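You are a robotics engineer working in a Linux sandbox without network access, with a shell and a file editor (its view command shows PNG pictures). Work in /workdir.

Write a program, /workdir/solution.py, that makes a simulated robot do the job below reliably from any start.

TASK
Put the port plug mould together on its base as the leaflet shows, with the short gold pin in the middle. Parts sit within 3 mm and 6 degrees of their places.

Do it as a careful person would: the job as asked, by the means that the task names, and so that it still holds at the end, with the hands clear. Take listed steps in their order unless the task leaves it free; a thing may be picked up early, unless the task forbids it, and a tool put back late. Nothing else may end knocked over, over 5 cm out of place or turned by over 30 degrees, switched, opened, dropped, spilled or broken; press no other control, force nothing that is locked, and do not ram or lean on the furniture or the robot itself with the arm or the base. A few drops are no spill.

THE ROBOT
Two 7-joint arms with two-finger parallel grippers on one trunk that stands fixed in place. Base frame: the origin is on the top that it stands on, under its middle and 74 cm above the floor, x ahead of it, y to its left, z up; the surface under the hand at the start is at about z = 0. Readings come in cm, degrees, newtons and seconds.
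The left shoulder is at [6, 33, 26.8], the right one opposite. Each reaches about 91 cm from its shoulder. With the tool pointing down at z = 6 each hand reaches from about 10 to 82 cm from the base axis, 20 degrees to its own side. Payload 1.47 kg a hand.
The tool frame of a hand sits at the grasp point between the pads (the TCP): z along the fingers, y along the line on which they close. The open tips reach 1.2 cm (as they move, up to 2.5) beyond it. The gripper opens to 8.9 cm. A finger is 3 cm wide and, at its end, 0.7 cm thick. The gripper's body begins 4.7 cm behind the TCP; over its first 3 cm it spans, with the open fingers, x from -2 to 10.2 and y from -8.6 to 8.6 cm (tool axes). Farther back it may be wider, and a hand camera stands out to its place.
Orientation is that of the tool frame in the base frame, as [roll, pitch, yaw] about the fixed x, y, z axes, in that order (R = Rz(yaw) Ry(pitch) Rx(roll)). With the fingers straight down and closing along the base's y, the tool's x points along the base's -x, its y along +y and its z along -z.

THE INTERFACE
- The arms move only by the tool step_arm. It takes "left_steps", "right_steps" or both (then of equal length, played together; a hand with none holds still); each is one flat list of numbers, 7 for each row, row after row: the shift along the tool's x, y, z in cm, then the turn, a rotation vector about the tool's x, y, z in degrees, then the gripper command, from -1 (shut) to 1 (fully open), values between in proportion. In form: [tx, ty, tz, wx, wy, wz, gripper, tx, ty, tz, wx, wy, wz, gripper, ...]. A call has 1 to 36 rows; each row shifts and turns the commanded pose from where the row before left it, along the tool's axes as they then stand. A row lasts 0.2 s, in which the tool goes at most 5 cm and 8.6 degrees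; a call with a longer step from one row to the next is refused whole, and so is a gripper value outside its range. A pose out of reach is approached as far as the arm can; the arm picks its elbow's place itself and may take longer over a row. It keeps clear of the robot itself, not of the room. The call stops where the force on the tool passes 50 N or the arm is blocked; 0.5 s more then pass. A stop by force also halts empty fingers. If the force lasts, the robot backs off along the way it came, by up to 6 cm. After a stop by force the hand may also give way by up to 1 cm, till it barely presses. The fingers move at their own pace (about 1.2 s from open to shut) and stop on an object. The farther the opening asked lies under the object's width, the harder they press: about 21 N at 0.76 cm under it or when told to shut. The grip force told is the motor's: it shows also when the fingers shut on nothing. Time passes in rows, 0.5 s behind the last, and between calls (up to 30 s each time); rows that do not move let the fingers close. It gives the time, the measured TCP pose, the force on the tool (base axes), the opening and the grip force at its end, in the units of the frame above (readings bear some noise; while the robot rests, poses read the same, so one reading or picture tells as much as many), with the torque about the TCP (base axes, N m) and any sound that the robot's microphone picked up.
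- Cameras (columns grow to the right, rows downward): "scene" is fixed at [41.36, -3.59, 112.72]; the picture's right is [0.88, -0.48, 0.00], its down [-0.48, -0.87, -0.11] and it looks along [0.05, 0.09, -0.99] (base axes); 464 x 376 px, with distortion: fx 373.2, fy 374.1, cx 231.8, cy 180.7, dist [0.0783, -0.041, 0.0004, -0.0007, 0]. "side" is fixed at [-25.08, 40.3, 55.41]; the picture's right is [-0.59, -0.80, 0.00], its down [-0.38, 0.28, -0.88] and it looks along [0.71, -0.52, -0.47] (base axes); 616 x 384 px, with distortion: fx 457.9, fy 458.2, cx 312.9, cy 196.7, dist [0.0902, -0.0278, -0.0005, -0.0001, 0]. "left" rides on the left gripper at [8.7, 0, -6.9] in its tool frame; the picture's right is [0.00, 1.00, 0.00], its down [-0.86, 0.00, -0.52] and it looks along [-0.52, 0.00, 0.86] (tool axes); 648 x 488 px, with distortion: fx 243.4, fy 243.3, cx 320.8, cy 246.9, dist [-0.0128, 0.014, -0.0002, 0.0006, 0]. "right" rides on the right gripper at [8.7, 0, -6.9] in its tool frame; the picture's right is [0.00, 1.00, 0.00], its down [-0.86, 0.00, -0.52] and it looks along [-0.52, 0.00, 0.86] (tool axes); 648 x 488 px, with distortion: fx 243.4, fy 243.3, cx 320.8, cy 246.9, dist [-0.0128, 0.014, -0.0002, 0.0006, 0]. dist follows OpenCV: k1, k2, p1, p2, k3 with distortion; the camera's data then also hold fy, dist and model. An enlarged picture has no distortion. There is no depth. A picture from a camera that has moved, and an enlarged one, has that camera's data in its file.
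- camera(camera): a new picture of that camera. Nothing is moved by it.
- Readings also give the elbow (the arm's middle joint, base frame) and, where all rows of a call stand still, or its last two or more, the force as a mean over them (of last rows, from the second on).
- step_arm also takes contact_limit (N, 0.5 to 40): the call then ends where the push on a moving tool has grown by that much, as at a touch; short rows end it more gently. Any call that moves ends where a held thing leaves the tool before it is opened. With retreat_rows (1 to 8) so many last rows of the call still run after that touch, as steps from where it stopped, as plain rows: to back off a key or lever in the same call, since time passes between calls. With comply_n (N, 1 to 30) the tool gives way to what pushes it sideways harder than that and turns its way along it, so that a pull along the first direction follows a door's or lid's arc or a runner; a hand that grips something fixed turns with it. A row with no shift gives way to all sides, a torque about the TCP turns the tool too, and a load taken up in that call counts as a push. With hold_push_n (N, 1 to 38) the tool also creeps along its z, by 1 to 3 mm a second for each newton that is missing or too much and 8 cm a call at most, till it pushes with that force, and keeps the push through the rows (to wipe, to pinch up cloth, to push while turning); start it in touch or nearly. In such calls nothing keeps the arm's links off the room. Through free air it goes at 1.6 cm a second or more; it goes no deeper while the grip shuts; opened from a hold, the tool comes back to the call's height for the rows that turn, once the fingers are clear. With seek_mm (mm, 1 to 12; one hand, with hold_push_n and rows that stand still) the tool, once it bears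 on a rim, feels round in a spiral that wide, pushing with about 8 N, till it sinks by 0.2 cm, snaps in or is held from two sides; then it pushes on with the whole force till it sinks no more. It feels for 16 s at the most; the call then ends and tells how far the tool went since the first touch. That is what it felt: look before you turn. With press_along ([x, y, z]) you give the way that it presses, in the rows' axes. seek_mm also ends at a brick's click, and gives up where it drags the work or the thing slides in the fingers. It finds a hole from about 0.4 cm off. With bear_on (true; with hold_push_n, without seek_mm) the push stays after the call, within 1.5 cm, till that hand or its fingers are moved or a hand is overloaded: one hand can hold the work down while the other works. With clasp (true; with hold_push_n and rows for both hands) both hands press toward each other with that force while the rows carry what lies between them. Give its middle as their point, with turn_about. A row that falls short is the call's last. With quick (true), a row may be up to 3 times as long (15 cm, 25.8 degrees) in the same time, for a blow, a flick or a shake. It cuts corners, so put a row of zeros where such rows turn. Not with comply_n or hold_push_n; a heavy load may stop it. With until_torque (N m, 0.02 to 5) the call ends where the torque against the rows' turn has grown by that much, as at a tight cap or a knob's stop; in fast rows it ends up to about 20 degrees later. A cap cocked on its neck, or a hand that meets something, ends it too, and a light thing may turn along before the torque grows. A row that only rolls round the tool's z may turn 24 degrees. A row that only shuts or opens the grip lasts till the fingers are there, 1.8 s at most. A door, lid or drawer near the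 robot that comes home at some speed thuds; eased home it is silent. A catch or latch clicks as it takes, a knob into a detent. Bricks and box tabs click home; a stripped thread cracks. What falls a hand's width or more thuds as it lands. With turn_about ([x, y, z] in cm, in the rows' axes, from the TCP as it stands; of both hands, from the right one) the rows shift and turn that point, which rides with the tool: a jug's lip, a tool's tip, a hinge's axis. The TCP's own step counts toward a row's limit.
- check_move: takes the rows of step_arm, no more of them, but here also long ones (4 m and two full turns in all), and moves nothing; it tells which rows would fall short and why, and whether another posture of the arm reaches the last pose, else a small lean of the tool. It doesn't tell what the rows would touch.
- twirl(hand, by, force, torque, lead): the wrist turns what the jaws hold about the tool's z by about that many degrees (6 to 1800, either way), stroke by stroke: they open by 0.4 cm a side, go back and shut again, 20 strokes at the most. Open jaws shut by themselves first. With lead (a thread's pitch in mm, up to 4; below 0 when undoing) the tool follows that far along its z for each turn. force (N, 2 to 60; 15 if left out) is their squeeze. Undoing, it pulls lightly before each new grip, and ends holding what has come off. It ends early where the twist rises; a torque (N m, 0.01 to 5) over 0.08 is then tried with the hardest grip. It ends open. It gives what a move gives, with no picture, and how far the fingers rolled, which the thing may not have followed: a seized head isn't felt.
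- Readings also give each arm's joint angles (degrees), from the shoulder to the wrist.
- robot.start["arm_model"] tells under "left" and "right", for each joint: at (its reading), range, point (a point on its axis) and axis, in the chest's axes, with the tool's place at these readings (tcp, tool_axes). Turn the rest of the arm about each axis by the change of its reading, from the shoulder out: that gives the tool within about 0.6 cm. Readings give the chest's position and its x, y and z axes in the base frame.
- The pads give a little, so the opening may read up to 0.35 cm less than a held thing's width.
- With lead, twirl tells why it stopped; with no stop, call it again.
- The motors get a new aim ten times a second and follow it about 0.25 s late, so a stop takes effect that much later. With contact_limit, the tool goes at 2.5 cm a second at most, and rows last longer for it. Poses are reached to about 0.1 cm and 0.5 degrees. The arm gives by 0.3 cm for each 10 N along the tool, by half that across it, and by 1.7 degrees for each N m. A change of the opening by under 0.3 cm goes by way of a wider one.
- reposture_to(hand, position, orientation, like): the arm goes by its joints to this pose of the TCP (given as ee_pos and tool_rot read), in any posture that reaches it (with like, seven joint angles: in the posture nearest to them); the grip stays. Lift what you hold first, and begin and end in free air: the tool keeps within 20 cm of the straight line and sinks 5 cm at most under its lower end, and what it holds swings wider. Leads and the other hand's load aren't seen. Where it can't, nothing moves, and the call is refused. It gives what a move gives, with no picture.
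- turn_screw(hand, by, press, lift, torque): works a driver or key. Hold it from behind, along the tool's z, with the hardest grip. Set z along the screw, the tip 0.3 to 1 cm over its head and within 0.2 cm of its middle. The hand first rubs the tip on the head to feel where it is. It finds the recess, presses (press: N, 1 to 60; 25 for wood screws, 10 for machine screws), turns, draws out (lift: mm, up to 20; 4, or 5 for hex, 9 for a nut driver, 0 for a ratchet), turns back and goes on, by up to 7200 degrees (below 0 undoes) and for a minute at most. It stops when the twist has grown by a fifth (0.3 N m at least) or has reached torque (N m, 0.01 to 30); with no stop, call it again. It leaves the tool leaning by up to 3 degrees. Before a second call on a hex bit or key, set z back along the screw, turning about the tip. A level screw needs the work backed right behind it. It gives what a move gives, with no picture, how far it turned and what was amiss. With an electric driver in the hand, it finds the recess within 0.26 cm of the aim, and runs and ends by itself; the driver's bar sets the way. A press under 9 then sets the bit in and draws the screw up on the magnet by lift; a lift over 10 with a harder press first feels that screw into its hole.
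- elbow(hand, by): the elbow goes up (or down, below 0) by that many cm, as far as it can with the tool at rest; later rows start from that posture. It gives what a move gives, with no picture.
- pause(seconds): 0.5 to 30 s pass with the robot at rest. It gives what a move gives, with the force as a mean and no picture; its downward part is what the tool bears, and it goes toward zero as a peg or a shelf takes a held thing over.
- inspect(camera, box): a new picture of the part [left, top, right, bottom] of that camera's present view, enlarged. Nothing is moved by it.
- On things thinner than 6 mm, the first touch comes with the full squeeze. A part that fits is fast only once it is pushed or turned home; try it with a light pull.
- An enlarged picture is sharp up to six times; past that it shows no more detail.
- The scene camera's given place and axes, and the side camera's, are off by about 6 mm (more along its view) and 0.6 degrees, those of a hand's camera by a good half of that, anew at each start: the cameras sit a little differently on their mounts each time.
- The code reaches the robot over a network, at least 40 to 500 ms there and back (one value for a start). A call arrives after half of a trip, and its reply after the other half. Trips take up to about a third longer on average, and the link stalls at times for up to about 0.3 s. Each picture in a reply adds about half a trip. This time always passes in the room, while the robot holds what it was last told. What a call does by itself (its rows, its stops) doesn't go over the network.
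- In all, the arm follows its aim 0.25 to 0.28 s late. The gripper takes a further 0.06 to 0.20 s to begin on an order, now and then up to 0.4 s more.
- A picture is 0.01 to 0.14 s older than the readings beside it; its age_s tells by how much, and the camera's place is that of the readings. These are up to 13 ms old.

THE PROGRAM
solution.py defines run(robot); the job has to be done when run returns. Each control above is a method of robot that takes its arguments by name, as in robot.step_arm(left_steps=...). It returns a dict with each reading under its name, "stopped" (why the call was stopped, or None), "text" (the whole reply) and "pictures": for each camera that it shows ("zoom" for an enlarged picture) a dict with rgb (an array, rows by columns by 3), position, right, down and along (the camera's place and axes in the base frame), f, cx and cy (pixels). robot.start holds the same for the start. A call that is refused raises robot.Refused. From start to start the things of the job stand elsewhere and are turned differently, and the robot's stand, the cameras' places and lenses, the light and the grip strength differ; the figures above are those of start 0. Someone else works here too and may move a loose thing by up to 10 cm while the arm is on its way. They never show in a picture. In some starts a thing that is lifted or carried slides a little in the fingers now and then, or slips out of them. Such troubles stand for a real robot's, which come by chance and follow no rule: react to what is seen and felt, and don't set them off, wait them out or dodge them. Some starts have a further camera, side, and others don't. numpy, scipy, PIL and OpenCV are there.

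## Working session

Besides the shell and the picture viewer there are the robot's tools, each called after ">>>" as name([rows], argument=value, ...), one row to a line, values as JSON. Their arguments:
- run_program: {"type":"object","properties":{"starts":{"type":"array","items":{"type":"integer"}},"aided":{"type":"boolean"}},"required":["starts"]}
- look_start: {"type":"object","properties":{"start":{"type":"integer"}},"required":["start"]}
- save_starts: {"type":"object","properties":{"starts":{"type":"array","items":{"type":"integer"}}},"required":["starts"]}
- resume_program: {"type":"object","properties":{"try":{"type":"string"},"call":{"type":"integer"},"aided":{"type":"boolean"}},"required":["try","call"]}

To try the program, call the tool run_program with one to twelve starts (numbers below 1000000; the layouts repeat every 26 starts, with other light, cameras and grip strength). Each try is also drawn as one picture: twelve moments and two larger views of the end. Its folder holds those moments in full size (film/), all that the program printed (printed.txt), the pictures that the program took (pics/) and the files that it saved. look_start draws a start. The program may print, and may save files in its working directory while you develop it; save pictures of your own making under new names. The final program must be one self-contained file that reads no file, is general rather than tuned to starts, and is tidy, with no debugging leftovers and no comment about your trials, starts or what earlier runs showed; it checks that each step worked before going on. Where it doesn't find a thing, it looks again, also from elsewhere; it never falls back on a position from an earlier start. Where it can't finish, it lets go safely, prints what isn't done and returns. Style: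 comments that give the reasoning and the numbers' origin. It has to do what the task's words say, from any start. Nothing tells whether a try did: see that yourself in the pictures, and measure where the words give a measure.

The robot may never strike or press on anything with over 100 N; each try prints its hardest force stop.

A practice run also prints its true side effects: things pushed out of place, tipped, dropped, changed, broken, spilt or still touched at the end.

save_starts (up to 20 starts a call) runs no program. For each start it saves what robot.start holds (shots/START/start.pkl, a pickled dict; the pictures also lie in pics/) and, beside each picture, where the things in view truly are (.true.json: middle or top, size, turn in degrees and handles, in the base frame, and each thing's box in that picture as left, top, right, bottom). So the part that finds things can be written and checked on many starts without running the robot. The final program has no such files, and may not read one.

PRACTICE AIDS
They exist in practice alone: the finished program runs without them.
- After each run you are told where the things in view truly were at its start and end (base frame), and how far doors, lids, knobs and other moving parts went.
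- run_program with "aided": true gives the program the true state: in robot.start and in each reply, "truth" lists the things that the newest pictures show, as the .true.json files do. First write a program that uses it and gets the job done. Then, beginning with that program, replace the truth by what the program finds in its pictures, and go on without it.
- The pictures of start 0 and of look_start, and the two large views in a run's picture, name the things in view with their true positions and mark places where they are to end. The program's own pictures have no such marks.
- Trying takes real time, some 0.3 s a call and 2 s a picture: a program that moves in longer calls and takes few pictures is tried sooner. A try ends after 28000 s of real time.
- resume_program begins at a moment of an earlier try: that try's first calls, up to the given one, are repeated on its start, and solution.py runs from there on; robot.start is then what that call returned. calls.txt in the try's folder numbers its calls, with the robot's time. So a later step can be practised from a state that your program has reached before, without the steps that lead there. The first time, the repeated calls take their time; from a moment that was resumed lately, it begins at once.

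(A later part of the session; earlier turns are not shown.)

```bash
cd /workdir; cat src/25_body.py src/30_vision.py
```

```text
# ---------------------------------------------------------------------------
# The robot's body, measured on pictures of it from the fixed cameras
# ---------------------------------------------------------------------------

HANDS = ("left", "right")
FULL_OPENING = 8.88
WRIST = 24.7    # from the TCP back to the flange's axis crossing
WRIST_REACH = 72.2    # from the shoulder to that crossing, at the most
# Balls that cover the right arm with all joints at 0 (the left is its mirror image):
# the link they ride on (0 is the fixed foot), x, y, z from the shoulder, radius.
ARM_BALLS = np.array([
    (0, 0, 0, -24, 6.3), (0, 0, 0, -19, 5.4), (0, 0, 0, -14, 5.4), (0, 0, 0, -8, 5.4),
    (1, 0, 0, 0, 5.5), (1, 0, -2, 0, 5.5),
    (2, 0, 7.5, 0, 5.5), (2, 0, 7, 5, 5.2), (2, 0, 4, 10, 5), (2, 0, 8, 14, 4.2), (2, 0, 0, 14, 5),
    (3, 0, 0, 20, 5), (3, 2.5, 0, 25, 5), (3, 5.25, 0, 29.3, 5), (3, 5.25, 2, 29.3, 5),
    (4, 5.25, -7, 29.3, 5), (4, 3, -6.5, 34, 5), (4, -2.5, 0, 36, 4.8), (4, -1, -3, 39, 4.5), (4, -2.5, 0, 43, 4.5),
    (5, -2.5, 0, 48, 4.5), (5, -2.5, -3, 52, 4), (5, -2.5, -7, 57, 3.2), (5, -2.5, -7, 63.5, 3.8),
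    (6, -2.5, 0, 63.5, 4.8), (6, -10.1, 0, 63.5, 4.8), (6, -10.1, 0, 69, 4.8)])
# Between the arms stands a mast on a round foot and a bracket; it leans away from the table.
MAST = Shape([(-4, 7.35, -2.65, 2.65, 8.8, 10.9), (-3.7, 3.7, -3.1, 3.1, 4.5, 6.4)],
             rods=[(0, 0, 5.0, 0, 4.5), (0, 0, 2.8, 6.4, 8.8), (-7.3, 0, 3.9, 7.5, 12.3)],
             balls=[(-0.3 - 0.26 * rise, 0, 11 + rise, max(2.1, rise / 9)) for rise in range(0, 76, 2)])


def finger_tips(opening):
    """How far the tips reach beyond the TCP: each finger swings on a 5.5 cm link."""
    return math.sqrt(5.5 ** 2 - (opening / 2 - 0.9) ** 2) - 2.97


def gripper(opening):
    """The hand's shape in the tool frame."""
    y, tip = opening / 2, finger_tips(opening)
    finger = [(-1.6, 1.6, y, y + 0.7, tip - 4.1, tip),                    # pad
              (-0.9, 0.9, y + 0.7, y + 1.3, tip - 4.1, tip - 0.9),        # its back
              (-1.5, 1.5, y + 0.3, y + 2.5, tip - 5.6, tip - 3.7),        # knuckles
              (-1.5, 1.5, y + 0.3, y + 3.9, tip - 8.5, tip - 5.2)]
    mirrored = [(x0, x1, -y1, -y0, z0, z1) for x0, x1, y0, y1, z0, z1 in finger]
    body = [(-2.0, 2.0, -5.0, 5.0, -7.7, -4.7), (-3.0, 3.0, -5.6, 5.6, -10.5, -7.7), (-3.8, 3.8, -5.6, 5.6, -17, -10.5),
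            (-5.7, -3.6, -1.7, 1.7, -12.6, -8.2), (3.0, 8.0, -1.2, 1.2, -12.6, -8.4),    # a plug, the camera's strut
            (7.6, 8.6, -1.25, 1.25, -9.6, -7.0), (8.6, 11.0, -1.25, 1.25, -9.6, -6.3)]   # the camera
    return Shape(finger + mirrored + body)


def fingers_and_nose(opening):
    """The part of the hand that its own camera can see."""
    return Shape(gripper(opening).boxes[:9])


class Chain:
    """One arm's kinematics, for many postures at once (n x 7 joint angles)."""

    def __init__(self, start, hand):
        model = start["arm_model"][hand]
        chest = frame(np.array(start["chest axes"], float).T, start["chest position"])
        self.at, self.range = np.array(model["at"], float), np.array(model["range"], float)
        self.points = moved(chest, model["point"])
        self.axes = np.array(model["axis"]) @ chest[:3, :3].T
        self.axes /= length(self.axes)[:, None]
        self.skews = np.array([np.cross(np.eye(3), axis) for axis in self.axes])
        self.rest = chest @ frame(Rotation.from_matrix(np.array(model["tool_axes"]).T).as_matrix(), model["tcp"])
        self.shoulder, self.side = self.points[0], 1 if hand == "right" else -1
        self.refused = np.zeros((0, 7))    # postures that the controller would not take
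        self.link_of, self.radii = ARM_BALLS[:, 0].astype(int), ARM_BALLS[:, 4]
        centres = np.column_stack([ARM_BALLS[:, 1:4] * (1, self.side, 1) + self.shoulder, np.ones(len(ARM_BALLS))])
        self.centres = np.linalg.solve(self.links(np.zeros((1, 7)))[0, self.link_of], centres[..., None])

    def links(self, postures):
        """How the foot and each link have moved from where the model describes them."""
        angles = np.radians(postures - self.at)[..., None, None]
        joints = np.tile(np.eye(4), (len(postures), 8, 1, 1))
        spins = np.eye(3) + np.sin(angles) * self.skews + (1 - np.cos(angles)) * (self.skews @ self.skews)
        joints[:, 1:, :3, :3] = spins
        joints[:, 1:, :3, 3] = self.points - (spins @ self.points[..., None])[..., 0]
        for i in range(2, 8):
            joints[:, i] = joints[:, i - 1] @ joints[:, i]
        return joints

    def refuse(self, *postures):
        self.refused = np.vstack([self.refused, *postures])

    def tools(self, postures):
        return self.links(postures)[:, 7] @ self.rest

    def balls(self, postures):
        return (self.links(postures)[:, self.link_of] @ self.centres)[..., :3, 0]

    def solve(self, goals, postures, swivel=True):
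        """Postures near the given ones that reach the goals, and which of them do.

        Without swivel the third joint stays as given, which settles the elbow's place.
        """
        postures = np.array(postures, float)
        busy = np.arange(len(postures))
        # Stay 8 degrees off the joints' ends, where the controller swings the elbow about.
        low, high = self.range[:, 0] + 8, self.range[:, 1] - 8
        for _ in range(40):
            links = self.links(postures[busy])
            tools = links[:, 7] @ self.rest
            # A radian weighs as much as 30 cm, about the hand's length.
            errors = np.hstack([goals[busy, :3, 3] - tools[:, :3, 3],
                                30 * np.radians(twist(goals[busy, :3, :3] @ tools[:, :3, :3].transpose(0, 2, 1)))])
            open_ = length(errors) > 0.02
            busy, links, tools, errors = busy[open_], links[open_, :7], tools[open_], errors[open_]
            if not len(busy):
                break
            axes = (links[..., :3, :3] @ self.axes[..., None])[..., 0]
            points = (links[..., :3, :3] @ self.points[..., None])[..., 0] + links[..., :3, 3]
            effect = np.concatenate([cross(axes, tools[:, None, :3, 3] - points), 30 * axes], 2)
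            effect[:, 2] *= swivel
            steps = (effect @ np.linalg.solve(effect.transpose(0, 2, 1) @ effect + np.eye(6), errors[..., None]))[..., 0]
            steps /= np.maximum(1, np.abs(steps).max(1, keepdims=True) / 0.4)
            postures[busy] = np.clip(postures[busy] + np.degrees(steps), low, high)
        return postures, ~np.isin(np.arange(len(postures)), busy)

    def guesses(self, goals, swivel):
        """Elbow-up postures that face the goals, to start solving from."""
        wrists = goals[:, :3, 3] - WRIST * goals[:, :3, 2] - self.shoulder
        facing = np.degrees(np.arctan2(wrists[:, 1], wrists[:, 0]))
        # The last joint reads 0 with the camera on the hand's far side; the tool's y tells its heading.
        heading = np.degrees(np.arctan2(goals[:, 0, 1], -goals[:, 1, 1]))
        out = length(wrists[:, :2])
        postures = np.zeros((len(goals), 7))
        postures[:, 0] = facing * self.side - swivel
        postures[:, 1] = np.interp(out, (10, 40, 70), (-45, 0, 60))
        postures[:, 2] = swivel
        postures[:, 3] = np.interp(out, (10, 40, 70), (165, 125, 50))
        postures[:, 5] = 60
        postures[:, 6] = wrapped(facing - heading) * self.side
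        return postures


# ---------------------------------------------------------------------------
# Seeing: colour says where a thing may be, its edges say exactly where it is
# ---------------------------------------------------------------------------

class View:
    """One picture as that of an ideal pinhole camera, with what stood in its way."""

    def __init__(self, picture, mount, blockers, wood=None, told=None):
        given = frame(Rotation.from_matrix(np.column_stack(
            [picture["right"], picture["down"], picture["along"]])).as_matrix(), picture["position"])
        self.told = given if told is None else told
        self.pose = self.told @ mount    # the mount is how the camera really sits, off its told pose
        self.blockers = list(blockers)
        self.f = float(picture["f"])
        # The given centre counts from a pixel's corner, OpenCV from its middle.
        self.centre = np.array([picture["cx"], picture["cy"]], float) - 0.5
        self.rgb = np.ascontiguousarray(picture["rgb"])
        self.size = np.array(self.rgb.shape[1::-1])
        if np.any(picture.get("dist", 0)):
            real, ideal = (np.array([[self.f, 0, self.centre[0]], [0, fy, self.centre[1]], [0, 0, 1]])
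                           for fy in (picture.get("fy", self.f), self.f))
            maps = cv2.initUndistortRectifyMap(real, np.array(picture["dist"], float), None, ideal,
                                               tuple(int(n) for n in self.size), cv2.CV_32FC1)
            self.rgb = cv2.remap(self.rgb, *maps, cv2.INTER_CUBIC, borderMode=cv2.BORDER_REPLICATE)
        self._wood, self._slopes, self._colours, self._covered = wood, {}, None, None

    @property
    def eye(self):
        return self.pose[:3, 3]

    def project(self, points):
        """Pixels of the points, and which of them fall inside the picture."""
        local = (points - self.eye) @ self.pose[:3, :3]
        pixels = self.f * local[..., :2] / np.maximum(local[..., 2:], 1e-3) + self.centre
        return pixels, (local[..., 2] > 1) & (pixels > 2).all(-1) & (pixels < self.size - 3).all(-1)

    def zoom_at(self, point):
        """Pixels for each cm at that point."""
        return self.f / max((point - self.eye) @ self.pose[:3, 2], 1)

    def flow(self, points):
        """How each point's pixel moves with the point: n x 2 x 3."""
        local = (points - self.eye) @ self.pose[:3, :3]
        axes = self.pose[:3, :3].T
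        return (axes[:2] - (local[:, :2] / local[:, 2:])[..., None] * axes[2]) * (self.f / local[:, 2, None, None])

    def sees(self, points, others=()):
        seen = self.project(points)[1]
        # The robot's outline is known to some mm only, the measured things' exactly.
        for things, grow in ((self.blockers, 0.1), (others, -0.02)):
            for thing in things:
                seen[seen] = ~thing.hides(points[seen], self.eye, grow)
        return seen

    def slopes(self, blur=0.8):
        """Gradients of the three colours; the root evens out dark and bright parts."""
        if blur not in self._slopes:
            image = cv2.GaussianBlur(np.sqrt(self.rgb.astype(np.float32) + 8) * 20, (0, 0), blur)
            self._slopes[blur] = [cv2.Sobel(image, cv2.CV_32F, *way, scale=blur / 6.4) for way in ((1, 0), (0, 1))]
        return self._slopes[blur]

    def tints(self):
        """log(R/G), log(B/G) and log brightness of each pixel."""
        image = cv2.GaussianBlur(self.rgb.astype(np.float32), (0, 0), 0.7) + 5
        red, green, blue = cv2.split(np.log(image))
        return cv2.merge([red - green, blue - green, np.log(image.mean(2))])

    @property
    def wood(self):
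        """The table's tint in this picture: it stands for the camera's cast and exposure."""
        if self._wood is None or len(self._wood) < 3:
            tints = self.tints()
            if self._wood is None:
                # Straight ahead of the robot, bare table is most of what there is to see.
                points = grid(spaced(15, 70, 1), spaced(-18, 18, 1), [0])
                x, y = self.project(points[self.sees(points)])[0].astype(int).T
                self._wood = np.median(tints[y, x, :2], 0) if len(x) else WOOD
            tints = tints[::4, ::4].reshape(-1, 3)
            tints = tints[tints[:, 2] > np.median(tints[:, 2]) - 0.5]
            near = length(tints[:, :2] - self._wood) < 0.07
            self._wood = np.median(tints[near], 0) if near.mean() > 0.02 else np.append(self._wood, np.median(tints[:, 2]))
        return self._wood

    def colours(self):
        """Each pixel's place in COLOURS."""
        if self._colours is None:
            tints = self.tints() - self.wood.astype(np.float32)
            nearest = np.full(tints.shape[:2], np.inf, np.float32)
            self._colours = np.zeros(tints.shape[:2], np.uint8)
            for index, samples in enumerate(COLOURS.values()):
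                for red, blue, bright in samples:
                    # Light changes brightness much more than tint, so brightness counts little.
                    gap = (tints[..., 0] - red) ** 2 + (tints[..., 1] - blue) ** 2 + 0.03 * (tints[..., 2] - bright) ** 2
                    self._colours[gap < nearest] = index
                    nearest = np.minimum(nearest, gap)
        return self._colours

    def covered(self):
        """The pixels at which the robot or the leaflet is in the way; one ray tells for each square of 6."""
        if self._covered is None:
            rows, columns = (np.arange(2.5, n + 3, 6) for n in self.size[::-1])
            rays = np.insert((grid(rows, columns)[:, ::-1] - self.centre) / self.f, 2, 1, axis=1) @ self.pose[:3, :3].T
            ends = self.eye + rays * (self.eye[2] / np.maximum(-rays[:, 2:], 0.2))
            covered = np.zeros(len(ends), bool)
            for thing in self.blockers:
                covered[~covered] = thing.hides(ends[~covered], self.eye, 0.2)
            self._covered = covered.reshape(len(rows), -1).repeat(6, 0).repeat(6, 1)[:self.size[1], :self.size[0]]
        return self._covered

    def coloured(self, points, names):
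        """1 where a point shows one of these colours, 0 where another, NaN where it's unseen."""
        pixels, inside = self.project(points)
        x, y = np.moveaxis(np.clip(np.rint(pixels), 0, self.size - 1).astype(int), -1, 0)
        wanted = np.array([name in names for name in COLOURS], np.float32)
        return np.where(inside & ~self.covered()[y, x], wanted[self.colours()[y, x]], np.float32(np.nan))


def outline(thing, view, others=()):
    """The thing's edge points that the view sees: places, pixels and normals in the picture."""
    eye = moved(inverse(thing.pose), view.eye)
    local, along = thing.shape.edges(eye)
    points, along = moved(thing.pose, local), along @ thing.pose[:3, :3].T
    keep = ~thing.shape.hides(local, eye, -0.02) & (points[:, 2] > 0.15)
    # An edge along the table or the base is blurred by its contact shadow, so it is left out.
    if thing.pose[2, 3] < 2 and lean_of(thing.pose) < 45:
        keep &= local[:, 2] > 0.02
    keep[keep] = view.sees(points[keep], others)
    points, along = points[keep], along[keep]
    way = np.einsum("nij,nj->ni", view.flow(points), along)
    keep = length(way) > 0.15 * view.zoom_at(thing.pose[:3, 3])
    return points[keep], view.project(points[keep])[0], (way[:, ::-1] * (-1, 1))[keep] / length(way[keep])[:, None]


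def nearest_edges(view, pixels, normals, reach):
    """How far along each normal the best edge lies (in pixels), and whether there is one."""
    steps = np.arange(-math.ceil(reach) - 1, math.ceil(reach) + 1.1, 0.5)
    x, y = (pixels[:, :, None] + normals[:, :, None] * steps).astype(np.float32).transpose(1, 0, 2)
    gx, gy = (cv2.remap(slope, x, y, cv2.INTER_CUBIC) for slope in view.slopes())
    nx, ny = normals[:, None, :1], normals[:, None, 1:]
    across, along = length(gx * nx + gy * ny), length(gy * nx - gx * ny)
    before, here, after = across[:, :-2], across[:, 1:-1], across[:, 2:]
    # Grain makes slopes of up to about 2.5; a true edge is steeper and runs the right way.
    peak = (here >= before) & (here > after) & (here > 1.7 * along[:, 1:-1]) & (here > 2.5)
    best = (peak * np.sqrt(here) * np.exp(-1.4 * (steps[1:-1] / reach) ** 2)).argmax(1)
    pick = np.arange(len(pixels)), best
    before, here, after = before[pick], here[pick], after[pick]
    return steps[1:-1][best] + 0.25 * (before - after) / np.minimum(before - 2 * here + after, -1e-6), peak[pick]


def freedom(xy=0.0, z=0.0, lean=0.0, yaw=0.0):
    """How far (cm, degrees) a fit may take a pose from the expected one; 0 holds it."""
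    return np.maximum([xy, xy, z, math.radians(lean), math.radians(lean), math.radians(yaw)], 1e-6)


class Fit:
    """A pose found by its edges, and the share of the visible edges that bear it out."""

    def __init__(self, pose, share=0.0, count=0):
        self.pose, self.share, self.count = pose, share, count


def fit(thing, views, loose, others=(), reach=0.3, about=None, mount=None):
    """Draws the thing's edges onto those in the views, searching ever more narrowly.

    loose counts along and about the axes of the pose about (else level ones at the thing's foot).
    With a mount, the views' camera mount is fitted too, and changed in place.
    """
    now = Thing(thing.shape, thing.pose)
    about = shift(*thing.pose[:3, 3]) if about is None else about
    pivot, axes = about[:3, 3], about[:3, :3]
    stiff = 1 / np.concatenate([loose, MOUNT_ERROR if mount is not None else np.full(6, 1e-6)]) ** 2
    total = np.zeros(12)
    for narrowing in (1, 1, 0.5, 0.25, 0.12, 0.06, 0.06):
        rows, gaps, widths, count = [], [], [], 0
        for view in views:
            points, pixels, normals = outline(now, view, others)
            if len(points):
                # Bevels make the shapes uncertain by some 0.3 mm, however close the view.
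                width = np.clip(max(reach * narrowing, 0.06) * view.zoom_at(pivot), 2, 30)
                gap, found = nearest_edges(view, pixels, normals, width)
                pull = np.einsum("ni,nij->nj", normals, view.flow(points))
                rows.append(np.hstack([pull @ axes, cross(points - pivot, pull) @ axes, -pull @ view.pose[:3, :3],
                                       -cross(points - view.eye, pull) @ view.pose[:3, :3]])[found])
                gaps.append(gap[found])
                widths.append(np.full(found.sum(), width / 4))
                count += len(points)
        if sum(map(len, gaps)) < 6:
            return Fit(now.pose)
        rows, gaps, widths = np.vstack(rows), np.concatenate(gaps), np.concatenate(widths)
        step = np.zeros(12)
        for _ in range(5):
            # Neighbouring points err together, so each counts as if it were 5 widths uncertain.
            weighted = rows.T / (widths ** 2 + (gaps - rows @ step) ** 2) / 25
            step = np.linalg.solve(weighted @ rows + np.diag(stiff), weighted @ gaps - stiff * total)
        total += step
        now.pose = nudged(now.pose, np.append(axes @ step[:3], axes @ step[3:6]), pivot)
        if mount is not None:
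            mount[:] = mount @ nudged(np.eye(4), step[6:], np.zeros(3))
            for view in views:
                view.pose = view.told @ mount
    return Fit(now.pose, np.sum(np.abs(gaps - rows @ step) < 2.4 * widths) / count, count)


def fit_held(part, view, tool, others=()):
    """Where a held part is: most likely as it was, or else slid down between the pads and perhaps swung.

    One picture tells little of how far off a small part is, so the fit must not shift it along the pads.
    """
    along, across = cross(tool[:3, 1], np.array([0, 0, 1.0])), tool[:3, 1]
    pads = frame(Rotation.from_matrix(np.column_stack([along, across, cross(along, across)])).as_matrix(),
                 moved(tool, (0, 0, finger_tips(part.kind.width) - part.kind.bite / 2)))
    still = fit(part, [view], np.array([0.03, 0.06, 0.06, 0.01, 0.025, 0.012]), others, 0.2, pads)
    if still.share > 0.9:
        return still
    slid = max((fit(Thing(part.shape, pads @ shift(z=-drop) @ turn("y", swing) @ inverse(pads) @ part.pose),
                    [view], np.array([0.04, 0.06, 0.2, 0.01, 0.06, 0.012]), others, 0.2, pads)
                for drop in (0, 0.3, 0.6, 0.9, 1.2) for swing in ((0,) if still.share > 0.7 else (0, -6, 6, -12, 12))),
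               key=lambda found: found.share)
    return slid if slid.share > max(still.share + 0.12, 0.55) else still


def snap(shape, poses, view, radius, others=()):
    """Slides each pose over a level disc and gives the few that lie best on the view's edges."""
    zoom = view.zoom_at(poses[0][:3, 3])
    size = length(shape.corners()[:, :2]).max()
    blur = next((b for b in (0.8, 1.6, 3.2) if b > zoom * min(radius, size) / 16), 6.4)
    gx, gy = view.slopes(blur)
    step = max(1.5 * blur / zoom, radius / 24)
    slides = grid(*[np.arange(-(radius // step), radius // step + 1) * step] * 2)
    slides = slides[length(slides) <= radius]
    scores = np.zeros((len(poses), len(slides)))
    for i, pose in enumerate(poses):
        points, pixels, normals = (a[::1 + len(a) // 150] for a in outline(Thing(shape, pose), view, others))
        if len(points) < 8:
            continue
        at = pixels[:, :, None] + view.flow(points)[:, :, :2] @ slides.T
        x, y = at.astype(np.float32).transpose(1, 0, 2)
        dx, dy = cv2.remap(gx, x, y, cv2.INTER_LINEAR), cv2.remap(gy, x, y, cv2.INTER_LINEAR)
        nx, ny = normals.T.astype(np.float32)[:, :, None, None]
        across, along = ((dx * nx + dy * ny) ** 2).sum(2), ((dy * nx - dx * ny) ** 2).sum(2)
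        # Any clear edge counts about 1, so that one glaring edge can't outvote the rest.
        scores[i] = ((across - along) / (across + along + 60)).sum(0) / (len(points) + 10)
    best, floor = [], max(0.7 * scores.max(), 0)
    while len(best) < 3 and scores.max() > floor:
        i, j = np.unravel_index(scores.argmax(), scores.shape)
        best.append(shift(*slides[j]) @ poses[i])
        scores[:, length(slides - slides[j]) < 2.5 * step] = 0
    return best or [poses[len(poses) // 2]]


def spots(kind, view, low, high, most):
    """The standing poses between low and high where the view shows a patch of the kind's colours and size."""
    corners = kind.shape.corners()
    # Seen aslant, a patch is centred on the part's middle. The base's is that of its plate alone.
    top = BASE.shape.boxes[0, 2, 1] if kind is BASE else kind.height / 2
    cell = 0.25 if kind.radius < 3 else 0.5
    xs, ys = (np.arange(a, b, cell) for a, b in zip(low, high))
    patch = view.coloured(grid(xs, ys, [top]), kind.colours).reshape(len(xs), len(ys))
    half = int((length(corners[:, :2]).max() + 1.5) / cell)
    best, best_yaw = np.zeros(patch.shape, np.float32), np.zeros(patch.shape)
    for yaw in [0] if kind.round else range(0, 180, 15):
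        inside = np.zeros((2 * half + 1,) * 2, np.uint8)
        hull = cv2.convexHull(np.rint(moved(turn("z", yaw), corners)[:, 1::-1] / cell + half).astype(np.int32))
        cv2.fillConvexPoly(inside, hull, 1)
        around = cv2.dilate(inside, np.ones((5, 5), np.uint8)) - inside
        # What is unseen counts a little against the patch, so a half hidden thing still shows.
        score = (cv2.filter2D(np.nan_to_num(patch, nan=0.3), -1, inside / inside.sum())
                 - 0.8 * cv2.filter2D(np.nan_to_num(patch, nan=0.4), -1, around / around.sum()))
        best_yaw[score > best] = yaw
        best = np.maximum(best, score)
    found = []
    while len(found) < most and best.max() > 0.2:
        i, j = np.unravel_index(best.argmax(), best.shape)
        found.append(flat(xs[i], ys[j], best_yaw[i, j]))
        cv2.circle(best, (int(j), int(i)), int(max(1.5, kind.radius / 2) / cell), 0, -1)
    return found


def settle(kind, pose, view, others=(), radius=2.0, swing=15):
    """From a rough pose on the table to a fitted one."""
    turns = [0] if kind.round and lean_of(pose) < 1 else spaced(-swing, swing, 30 / max(kind.radius, 4))
    poses = [nudged(pose, np.radians([0, 0, 0, 0, 0, a]), moved(pose, kind.middle)) for a in turns]
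    # Far out, the arm's readings err by up to 2 mm in height. The larger a thing, the better its size tells that.
    loose = freedom(xy=0.5, z=0.03 * kind.radius, yaw=5 * (len(poses) > 1))
    fits = [fit(Thing(kind.shape, pose), [view], loose, others, min(0.3, radius / 2))
            for pose in snap(kind.shape, poses, view, radius, others)]
    return max(fits, key=lambda found: found.share * found.count / (found.count + 20))


def colour_share(part, view, others=()):
    """How much of what the view shows of the part has its colours (NaN if it shows none of it)."""
    eye = moved(inverse(part.pose), view.eye)
    local = part.shape.skin()
    # Tops show the colour best; but a pin has none to speak of, and the insert's mirrors the lamps.
    if not part.rest and part.kind not in (GOLD_PIN, STEEL_PIN, INSERT):
        local = local[local[:, 2] > part.kind.height - 0.3]
    local = local[~part.shape.hides(local, eye, -0.02)] * (0.8, 0.8, 1)
    points = moved(part.pose, local)
    shown = view.coloured(points[view.sees(points, others)], part.kind.colours)
    shown = shown[~np.isnan(shown)]
    return shown.mean() if len(shown) > 2 else math.nan


def find_leaflet(base, views):
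    """The front edge of the leaflet, which faces a long side of the base; None if it isn't seen."""
    board = moved(LEAFLET_STANCE, np.vstack([grid(spaced(-20, 20, 5), [1.2], [0]),
                                             grid([-20, -10, 0, 10, 20], [4, 8, 12, 16, 22, 28], [0])]))
    table = np.vstack([grid(spaced(-20, 20, 5), [-1.2], [0]),
                       moved(LEAFLET_STANCE, grid([-22.2, 22.2], [0.5, 2, 4, 6, 9, 12], [0]))])
    poses = np.array([base @ turn("z", side) @ flat(*place) for side in (0, 180)
                      for place in grid(spaced(-27, 27, 1.5), spaced(18, 32, 1), spaced(-12, 12, 3))])
    # Each point votes: the table's wood should show round the board, and not on it.
    votes = 0
    for view, (points, sign) in itertools.product(views, ((table, 1), (board, -1))):
        placed = points @ poses[:, :3, :3].transpose(0, 2, 1) + poses[:, None, :3, 3]
        votes += sign * np.nansum(view.coloured(placed, ("wood",)) - 0.5, 1)
    rough = poses[votes.argmax()] @ LEAFLET_STANCE
    found = fit(Thing(LEAFLET, rough), views, freedom(xy=1, yaw=3), reach=1.5)
    return found.pose @ inverse(LEAFLET_STANCE) if votes.max() > 15 and found.count > 40 else None
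```

```bash
cd /workdir; cat src/35_hunt.py src/50_rig.py
```

```text
# ---------------------------------------------------------------------------
# Finding a part that has fallen, and may rest in any way, in pictures from several sides
# ---------------------------------------------------------------------------

EDGE_WAYS = 8    # edges are told apart by their direction, in so many steps over half a turn


def evenly(points, count, weights=None):
    weights = np.cumsum(np.ones(len(points)) if weights is None else weights)
    return points[np.searchsorted(weights, (np.arange(count) + 0.5) / count * weights[-1])]


@functools.cache
def aspects(kind):
    """How a kind looks from 200 sides. Gives the sides, and for each one points about the part's middle:
    36 on its edges, the same a little along those edges, 12 within its outline and 16 just outside it.
    """
    index = np.arange(200) + 0.5
    up = 1 - index / 100
    # The golden angle spreads them evenly over the sphere.
    sides = np.column_stack([np.sqrt(1 - up ** 2) * np.cos(2.4 * index), np.sqrt(1 - up ** 2) * np.sin(2.4 * index), up])
    shape, middle = kind.shape, kind.middle
    skin = np.random.default_rng(0).permutation(shape.skin()) - middle
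    halo, points = skin * (1 + 0.45 / np.abs(skin).max(0)), []
    for eye in middle + 30 * sides:
        places, along = shape.edges(eye)
        spans = np.minimum(length(places - np.roll(places, 1, 0)), 0.5) * ~shape.hides(places, eye, -0.02)
        edges = evenly(np.hstack([places - middle, along]), 36, spans)
        clear = ~shape.hides(eye + 2 * (middle + halo - eye), eye, 0.12)
        points.append(np.vstack([edges[:, :3], edges[:, :3] + 0.1 * edges[:, 3:], evenly(skin, 12) * 0.8, evenly(halo, 16, clear)]))
    return sides.astype(np.float32), np.array(points, np.float32)


class Traces:
    """What one view shows that the known things don't account for."""

    def __init__(self, view, known):
        self.view, self.covers = view, []
        gx, gy = view.slopes()
        steepest = (gx ** 2 + gy ** 2).argmax(2)[..., None]
        gx, gy = (np.take_along_axis(slope, steepest, 2)[..., 0] for slope in (gx, gy))
        edges = cv2.Canny((10 * gx).astype(np.int16), (10 * gy).astype(np.int16), 25, 45, L2gradient=True) > 0
        ways = self._way(-gy, gx)
        accounted = np.zeros((EDGE_WAYS, *edges.shape), np.uint8)
        for thing in known:
            _, pixels, normals = outline(thing, view, [other for other in known if other is not thing])
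            along = normals[:, ::-1] * (-1, 1) * 0.25 * view.zoom_at(thing.pose[:3, 3])
            for pixel, step, way in zip(pixels, along, self._way(*along.T)):
                for near in (way - 1, way, way + 1):
                    cv2.line(accounted[near % EDGE_WAYS], *np.rint([pixel - step, pixel + step]).astype(int).tolist(), 1, 4)
            self.covers.append((thing.kind, self._cover(thing)))
        edges &= ~np.take_along_axis(accounted, ways[None], 0)[0].astype(bool)
        # For each direction, how many pixels away the nearest such edge is.
        self.gaps = np.array([cv2.distanceTransform((~(edges & (np.abs(wrapped(ways - way, EDGE_WAYS)) <= 1))).astype(np.uint8),
                                                    cv2.DIST_L2, 3) for way in range(EDGE_WAYS)])
        self.blind = view.covered()

    @staticmethod
    def _way(dx, dy):
        return np.rint(np.arctan2(dy, dx) * (EDGE_WAYS / np.pi)).astype(int) % EDGE_WAYS

    def _cover(self, thing):
        """The pixels that a thing's solids take up."""
        cover, shape = np.zeros(self.view.rgb.shape[:2], np.uint8), thing.shape
        for corners in np.split(shape.corners(), np.cumsum([8] * len(shape.boxes) + [24] * len(shape.rods))[:-1]):
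            pixels = np.clip(self.view.project(moved(thing.pose, corners))[0], -1e4, 1e4)
            cv2.fillConvexPoly(cover, cv2.convexHull(np.rint(pixels).astype(np.int32)), 1)
        return cv2.dilate(cover, np.ones((3, 3), np.uint8)) > 0

    def patches(self, kind):
        """How much each pixel speaks for a part of this kind if it is within its outline, and against it if just outside.

        It has to have the kind's colours, and says less where a known thing may be the cause.
        """
        patches = np.array([[name in kind.colours] * 2 for name in COLOURS], np.float32)[self.view.colours()]
        for other, cover in self.covers:
            if set(other.colours) & set(kind.colours) or {other.colours[0], kind.colours[0]} <= set(METAL):
                patches[cover] = np.minimum(patches[cover], (0.5, 0.1))
        patches[self.blind] = 0.3, 0.1
        return patches

    def rate(self, kind, patches, turns, middles, slack):
        """How well the view agrees with each pose, up to 2: for edges within the slack (cm), and for a patch of colour."""
        view, (sides, points) = self.view, aspects(kind)
        points = points[(np.einsum("nij,ni->nj", turns, view.eye - middles).astype(np.float32) @ sides.T).argmax(1)]
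        axes = view.pose[:3, :3]
        local = points @ (axes.T @ turns).transpose(0, 2, 1).astype(np.float32) + ((middles - view.eye) @ axes).astype(np.float32)[:, None]
        zooms = view.f / np.maximum(local[..., 2], 1)
        x, y = (local[..., i] * zooms + np.float32(view.centre[i]) for i in (0, 1))
        ways = self._way(x[:, 36:72] - x[:, :36], y[:, 36:72] - y[:, :36])
        inside = (x > 0) & (y > 0) & (x < view.size[0] - 1) & (y < view.size[1] - 1)
        x, y = (x * inside + 0.5).astype(int), (y * inside + 0.5).astype(int)
        near = np.maximum(1 - self.gaps[ways, y[:, :36], x[:, :36]] / (slack * zooms[:, :36]), 0)
        near = np.where(inside[:, :36] & ~self.blind[y[:, :36], x[:, :36]], near, 0.3)
        colour = np.where(inside[:, 72:, None], patches[y[:, 72:], x[:, 72:]], (0.3, 0.1))
        return near.mean(1) + colour[:, :12, 0].mean(1) - colour[:, 12:, 1].mean(1)


def hunt(kind, traces, floors, chance):
    """The few poses of a part that agree best with the traces, with their ratings. floors are points that it may rest on."""
    patches = [trace.patches(kind) for trace in traces]

    def rate(turns, middles, slack):
        return np.mean([trace.rate(kind, patch, turns, middles, slack) for trace, patch in zip(traces, patches)], 0)

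    def jolted(turns, radians):
        return Rotation.from_rotvec(chance.normal(size=(len(turns), 3)) * radians).as_matrix() @ turns

    # Random guesses first: in one of the ways that it can rest, and every other one leaning on something.
    size, guesses = kind.size, []
    for _ in range(12):
        rests = np.array(kind.rests)[chance.integers(len(kind.rests), size=3000)]
        leaning = chance.integers(2, size=(3000, 1))
        turns = jolted(Rotation.from_euler("z", chance.uniform(0, 7, (3000, 1))).as_matrix() @ rests[:, :3, :3], 0.25 * leaning)
        middles = floors[chance.integers(len(floors), size=3000)]
        middles[:, 2] -= (turns[:, 2] @ (kind.shape.corners() - kind.middle).T).min(1)
        rating = rate(turns, middles, 0.4 + 0.1 * size)
        guesses += [(turns[i], middles[i]) for i in np.argsort(-rating)[:16]]
    # Then each of the best is bettered by trial, in ever smaller steps, while the poorer ones drop out.
    turns, middles = map(np.array, zip(*guesses))
    for scale in 0.8 ** np.arange(14):
        count, step = len(turns), (0.2 + 0.08 * size) * scale
        moves = np.tile(np.linspace(0, 1.4, 16), count)[:, None]
        turns = jolted(np.repeat(turns, 16, 0), 1.5 * step / size * moves)
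        middles = np.repeat(middles, 16, 0) + chance.normal(size=(16 * count, 3)) * step * moves
        rating = rate(turns, middles, 0.15 + step).reshape(count, 16)
        kept = np.argsort(-rating.max(1))[:max(int(0.85 * count), 30)]
        best = 16 * kept + rating[kept].argmax(1)
        turns, middles, rating = turns[best], middles[best], rating.ravel()[best]
    found = []
    for turned, middle, rated in zip(turns, middles, rating):
        pose = frame(turned, middle) @ shift(*-kind.middle)
        if len(found) < 4 and all(length((pose - other)[:3, 3]) > 0.5 or pose[:3, 2] @ other[:3, 2] < 0.95 for other, _ in found):
            found.append((pose, rated))
    return found


def floors_among(known, places, reach):
    """The level places, on the table and raised to the tops of the known things within reach of them."""
    floors = [places]
    for thing in known:
        for top in (BASE_TOP, PILLAR_TOP) if thing.kind is BASE else (thing.heights().max(),):
            floors.append(places[thing.distance(places + (0, 0, top)) < reach] + (0, 0, top))
    return np.vstack(floors)


def best_guess(kind, views, known, point, reach, chance):
    """The likeliest part of this kind within reach of the point, and its merit: true ones have 1.2 to 2, false ones less."""
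    traces, guesses = [Traces(view, known) for view in views], []
    places = point * (1, 1, 0) + grid(spaced(-reach, reach, 0.3), spaced(-reach, reach, 0.3), [0])
    for rough, _ in hunt(kind, traces, floors_among(known, places, 0.9 * kind.radius), chance):
        middle = moved(rough, kind.middle)
        # A part looks much the same end for end, so both ways are fitted.
        for pose in (rough, rough @ shift(z=kind.height) @ turn("x", 180)):
            found = fit(Thing(kind.shape, pose), views, freedom(0.3, 0.3, 5, 5), known, about=shift(*middle))
            part = Part(kind, kind.squared(found.pose))
            part.foot = max(part.heights().min(), 0)
            guesses.append((found.share, part))
            # Most parts rest squarely on something, so such a pose counts for more.
            rest = kind.rests[part.rest]
            pose = flat(*part.middle[:2], yaw_of(part.pose @ inverse(rest))) @ rest
            foot = part.middle[2] - moved(rest, kind.middle)[2]
            for floor in floors_among(known, part.middle[None] * (1, 1, 0), 0.2)[:, 2]:
                if part.slant < 20 and abs(floor - foot) < 0.5:
                    found = fit(Thing(kind.shape, shift(z=floor) @ pose), views, freedom(xy=0.3, yaw=5), known, about=shift(*middle))
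                    guesses.append((found.share + 0.15, Part(kind, found.pose, floor)))
    turns, middles = np.array([part.pose[:3, :3] for _, part in guesses]), np.array([part.middle for _, part in guesses])
    ratings = np.mean([trace.rate(kind, trace.patches(kind), turns, middles, 0.25) for trace in traces], 0)
    taken = [thing.middle for thing in known if thing.kind is kind]
    merits = [(share + rating / 2) * all(length(part.middle - other) > 0.7 for other in taken)
              for (share, part), rating in zip(guesses, ratings)]
    return guesses[np.argmax(merits)][1], max(merits)


# ---------------------------------------------------------------------------
# The robot's controls, in terms of poses
# ---------------------------------------------------------------------------

class Setback(Exception):
    """A step didn't work out; the job takes a fresh look and tries it again."""


class Stuck(Exception):
    """There is nothing more to try."""


class Rig:
    def __init__(self, robot):
        self.robot, self.now = robot, robot.start
        self.chains = {hand: Chain(robot.start, hand) for hand in HANDS}
        self.aims = {hand: self.tool(hand) for hand in HANDS}
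        self.samples = dict.fromkeys(HANDS, 1)    # how many readings the aim is known from
        self.rested = robot.start    # the last reply that came from a pause
        self.openings = dict.fromkeys(HANDS, FULL_OPENING)
        self.screens = [Thing(MAST)]    # fixed things that stand in the cameras' way
        self.mounts = {camera: np.eye(4) for camera in robot.start["pictures"]}
        self.first = {camera: View(picture, np.eye(4), self._blockers(camera))
                      for camera, picture in robot.start["pictures"].items()}
        self.lenses = {hand: inverse(self.tool(hand)) @ self.first[hand].told for hand in HANDS}

    def tool(self, hand):
        return frame(Rotation.from_euler("xyz", self.now[hand + "_tool_rot"], degrees=True).as_matrix(),
                     self.now[hand + "_ee_pos"])

    def posture(self, hand):
        return np.array(self.now[hand + "_joint angles"], float)

    def width(self, hand):
        return float(np.clip(self.now[hand + "_gripper_width"], 0, FULL_OPENING))

    def body(self, hand, shape=gripper):
        """The arm and its hand as things."""
        chain = self.chains[hand]
        balls = np.column_stack([chain.balls(self.posture(hand)[None])[0], chain.radii])
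        return [Thing(Shape(balls=balls)), Thing(shape(self.width(hand)), self.tool(hand))]

    def _blockers(self, camera):
        return self.screens + [thing for hand in HANDS
                               for thing in self.body(hand, fingers_and_nose if hand == camera else gripper)]

    def look(self, camera, points=None):
        """A new picture: the whole view, or one enlarged round these points (None if they are out of sight)."""
        first = self.first[camera]
        if self.now is not self.rested:
            self.rest()
        # A picture's own data put a hand's camera up to 1.5 mm from where the readings do. The arm is
        # commanded by the readings, so those are what count.
        told = self.tool(camera) @ self.lenses[camera] if camera in HANDS else first.told
        if points is None:
            picture = self.robot.camera(camera=camera)["pictures"][camera]
        else:
            local = moved(inverse(told @ self.mounts[camera]), points)
            pixels = first.f * local[:, :2] / np.maximum(local[:, 2:], 1) + first.centre
            if not ((local[:, 2] > 1) & (pixels > 0).all(1) & (pixels < first.size).all(1)).any():
                return None
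            low, high = np.clip([pixels.min(0), pixels.max(0)], 0, first.size)
            # Pictures are sharp up to six times.
            size = first.size * np.clip(((high - low + 12) / first.size).max(), 1 / 6, 0.98)
            corner = np.clip((low + high - size) / 2, 0, first.size - size)
            box = [int(n) for n in (*corner, *(corner + size))]
            picture = self.robot.inspect(camera=camera, box=box)["pictures"]["zoom"]
        return View(picture, self.mounts[camera], self._blockers(camera), first.wood[:2], told)

    def look_at(self, camera, *things, border=1.0):
        corners = np.vstack([moved(thing.pose, thing.shape.corners()) for thing in things])
        return self.look(camera, (corners[:, None] + grid([-border, border], [-border, border], [0])).reshape(-1, 3))

    def rest(self):
        """Lets the arm settle, and takes new readings."""
        self.now = self.rested = self.robot.pause(seconds=0.5)

    def felt(self, hand):
        """The force on the resting hand, as a mean over half a second."""
        self.rest()
        return np.array(self.now[hand + "_force"], float)

    def rows(self, hand, poses, **options):
        """Takes the aim through these poses, one to a row. Gives why the arm stopped, or None."""
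        command = 2 * self.openings[hand] / FULL_OPENING - 1
        for at in range(0, len(poses), 36):
            way, numbers = [self.aims[hand], *poses[at:at + 36]], []
            for before, after in zip(way, way[1:]):
                step = inverse(before) @ after
                numbers += [*step[:3, 3], *twist(step), command]
            self.now = self.robot.step_arm(**{hand + "_steps": [float(n) for n in numbers]}, **options)
            tool, stop = self.tool(hand), self.now["stopped"]
            short = length(way[-1][:3, 3] - tool[:3, 3]) > 0.6
            if "on the row's line" in self.now["text"]:
                # After a touch the aim stays on the way, as far along as the tool got.
                fine = [a + (b - a) * share for a, b in zip(way, way[1:]) for share in np.linspace(0, 1, 21)]
                nearest = min(fine, key=lambda pose: length(pose[:3, 3] - tool[:3, 3]))
                self.aims[hand] = frame(Rotation.from_matrix(nearest[:3, :3]).as_matrix(), nearest[:3, 3])
            elif stop or short or set(options) - {"contact_limit"}:
                self.aims[hand], self.samples[hand] = tool, 0
            else:
                self.aims[hand] = way[-1]
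            if stop or short:
                return stop or "the hand fell short"
        return None

    def line(self, hand, goal, pace=2.5, **options):
        """Moves straight to the goal, at about pace cm a row; a fast move sets off and ends gently."""
        start = self.aims[hand]
        way = np.append(goal[:3, 3] - start[:3, 3], np.radians(twist(goal @ inverse(start))))
        count = math.ceil(max(length(way[:3]) / pace, math.degrees(length(way[3:])) / 6, 1))
        steps = [0.3, 0.6] + [1] * (count - 1) + [0.6, 0.3] if count > 1 and pace > 1 else [1] * count
        shares = np.cumsum(steps) / np.sum(steps)
        return self.rows(hand, [nudged(start, way * share, start[:3, 3]) for share in shares], **options)

    def sample(self, hand):
        """Learns from the free hand's pose where its aim is.

        The joints go in steps, which put the hand some 0.5 mm off its aim at random; so one reading counts only in part.
        """
        self.samples[hand] = min(self.samples[hand] + 1, 5)
        tool, aim = self.tool(hand), self.aims[hand]
        error = np.append((tool - aim)[:3, 3], np.radians(twist(tool @ inverse(aim))))
        self.aims[hand] = nudged(aim, error / self.samples[hand], aim[:3, 3])

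    def open(self, hand, opening):
        """Opens or shuts the fingers; a row that does only that lasts till they are there."""
        self.openings[hand] = min(opening, FULL_OPENING)
        self.rows(hand, [self.aims[hand]])

    def swing(self, hand, goal, pieces=1):
        """A straight joint move, cut into pieces that reposture_to takes as they are. Gives why it stopped, or None."""
        chain, start = self.chains[hand], self.posture(hand)
        for count in range(pieces, 9):
            places = chain.tools(np.linspace(start, goal, 8 * count + 1))[:, :3, 3]
            arcs = [places[8 * i:8 * i + 9] for i in range(count)]
            # It picks another way if the tool would stray 20 cm from the line or sink 5 cm under its lower end.
            if all(length(arc - np.linspace(arc[0], arc[-1], 9)).max() < 12
                   and arc[:, 2].min() > arc[::8, 2].min() - 3 for arc in arcs):
                break
        for posture in np.linspace(start, goal, count + 1)[1:]:
            tool = chain.tools(posture[None])[0]
            try:
                self.now = self.robot.reposture_to(
                    hand=hand, position=tool[:3, 3].tolist(), like=posture.tolist(),
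                    orientation=Rotation.from_matrix(tool[:3, :3]).as_euler("xyz", degrees=True).tolist())
            except self.robot.Refused as refusal:
                if pieces == 1:
                    return self.swing(hand, goal, min(3 * count, 8))
                chain.refuse(posture)
                return str(refusal)
            if self.now["stopped"]:
                self.aims[hand], self.samples[hand] = self.tool(hand), 0
                return self.now["stopped"]
            self.aims[hand], self.samples[hand] = tool, 3
        return None
```

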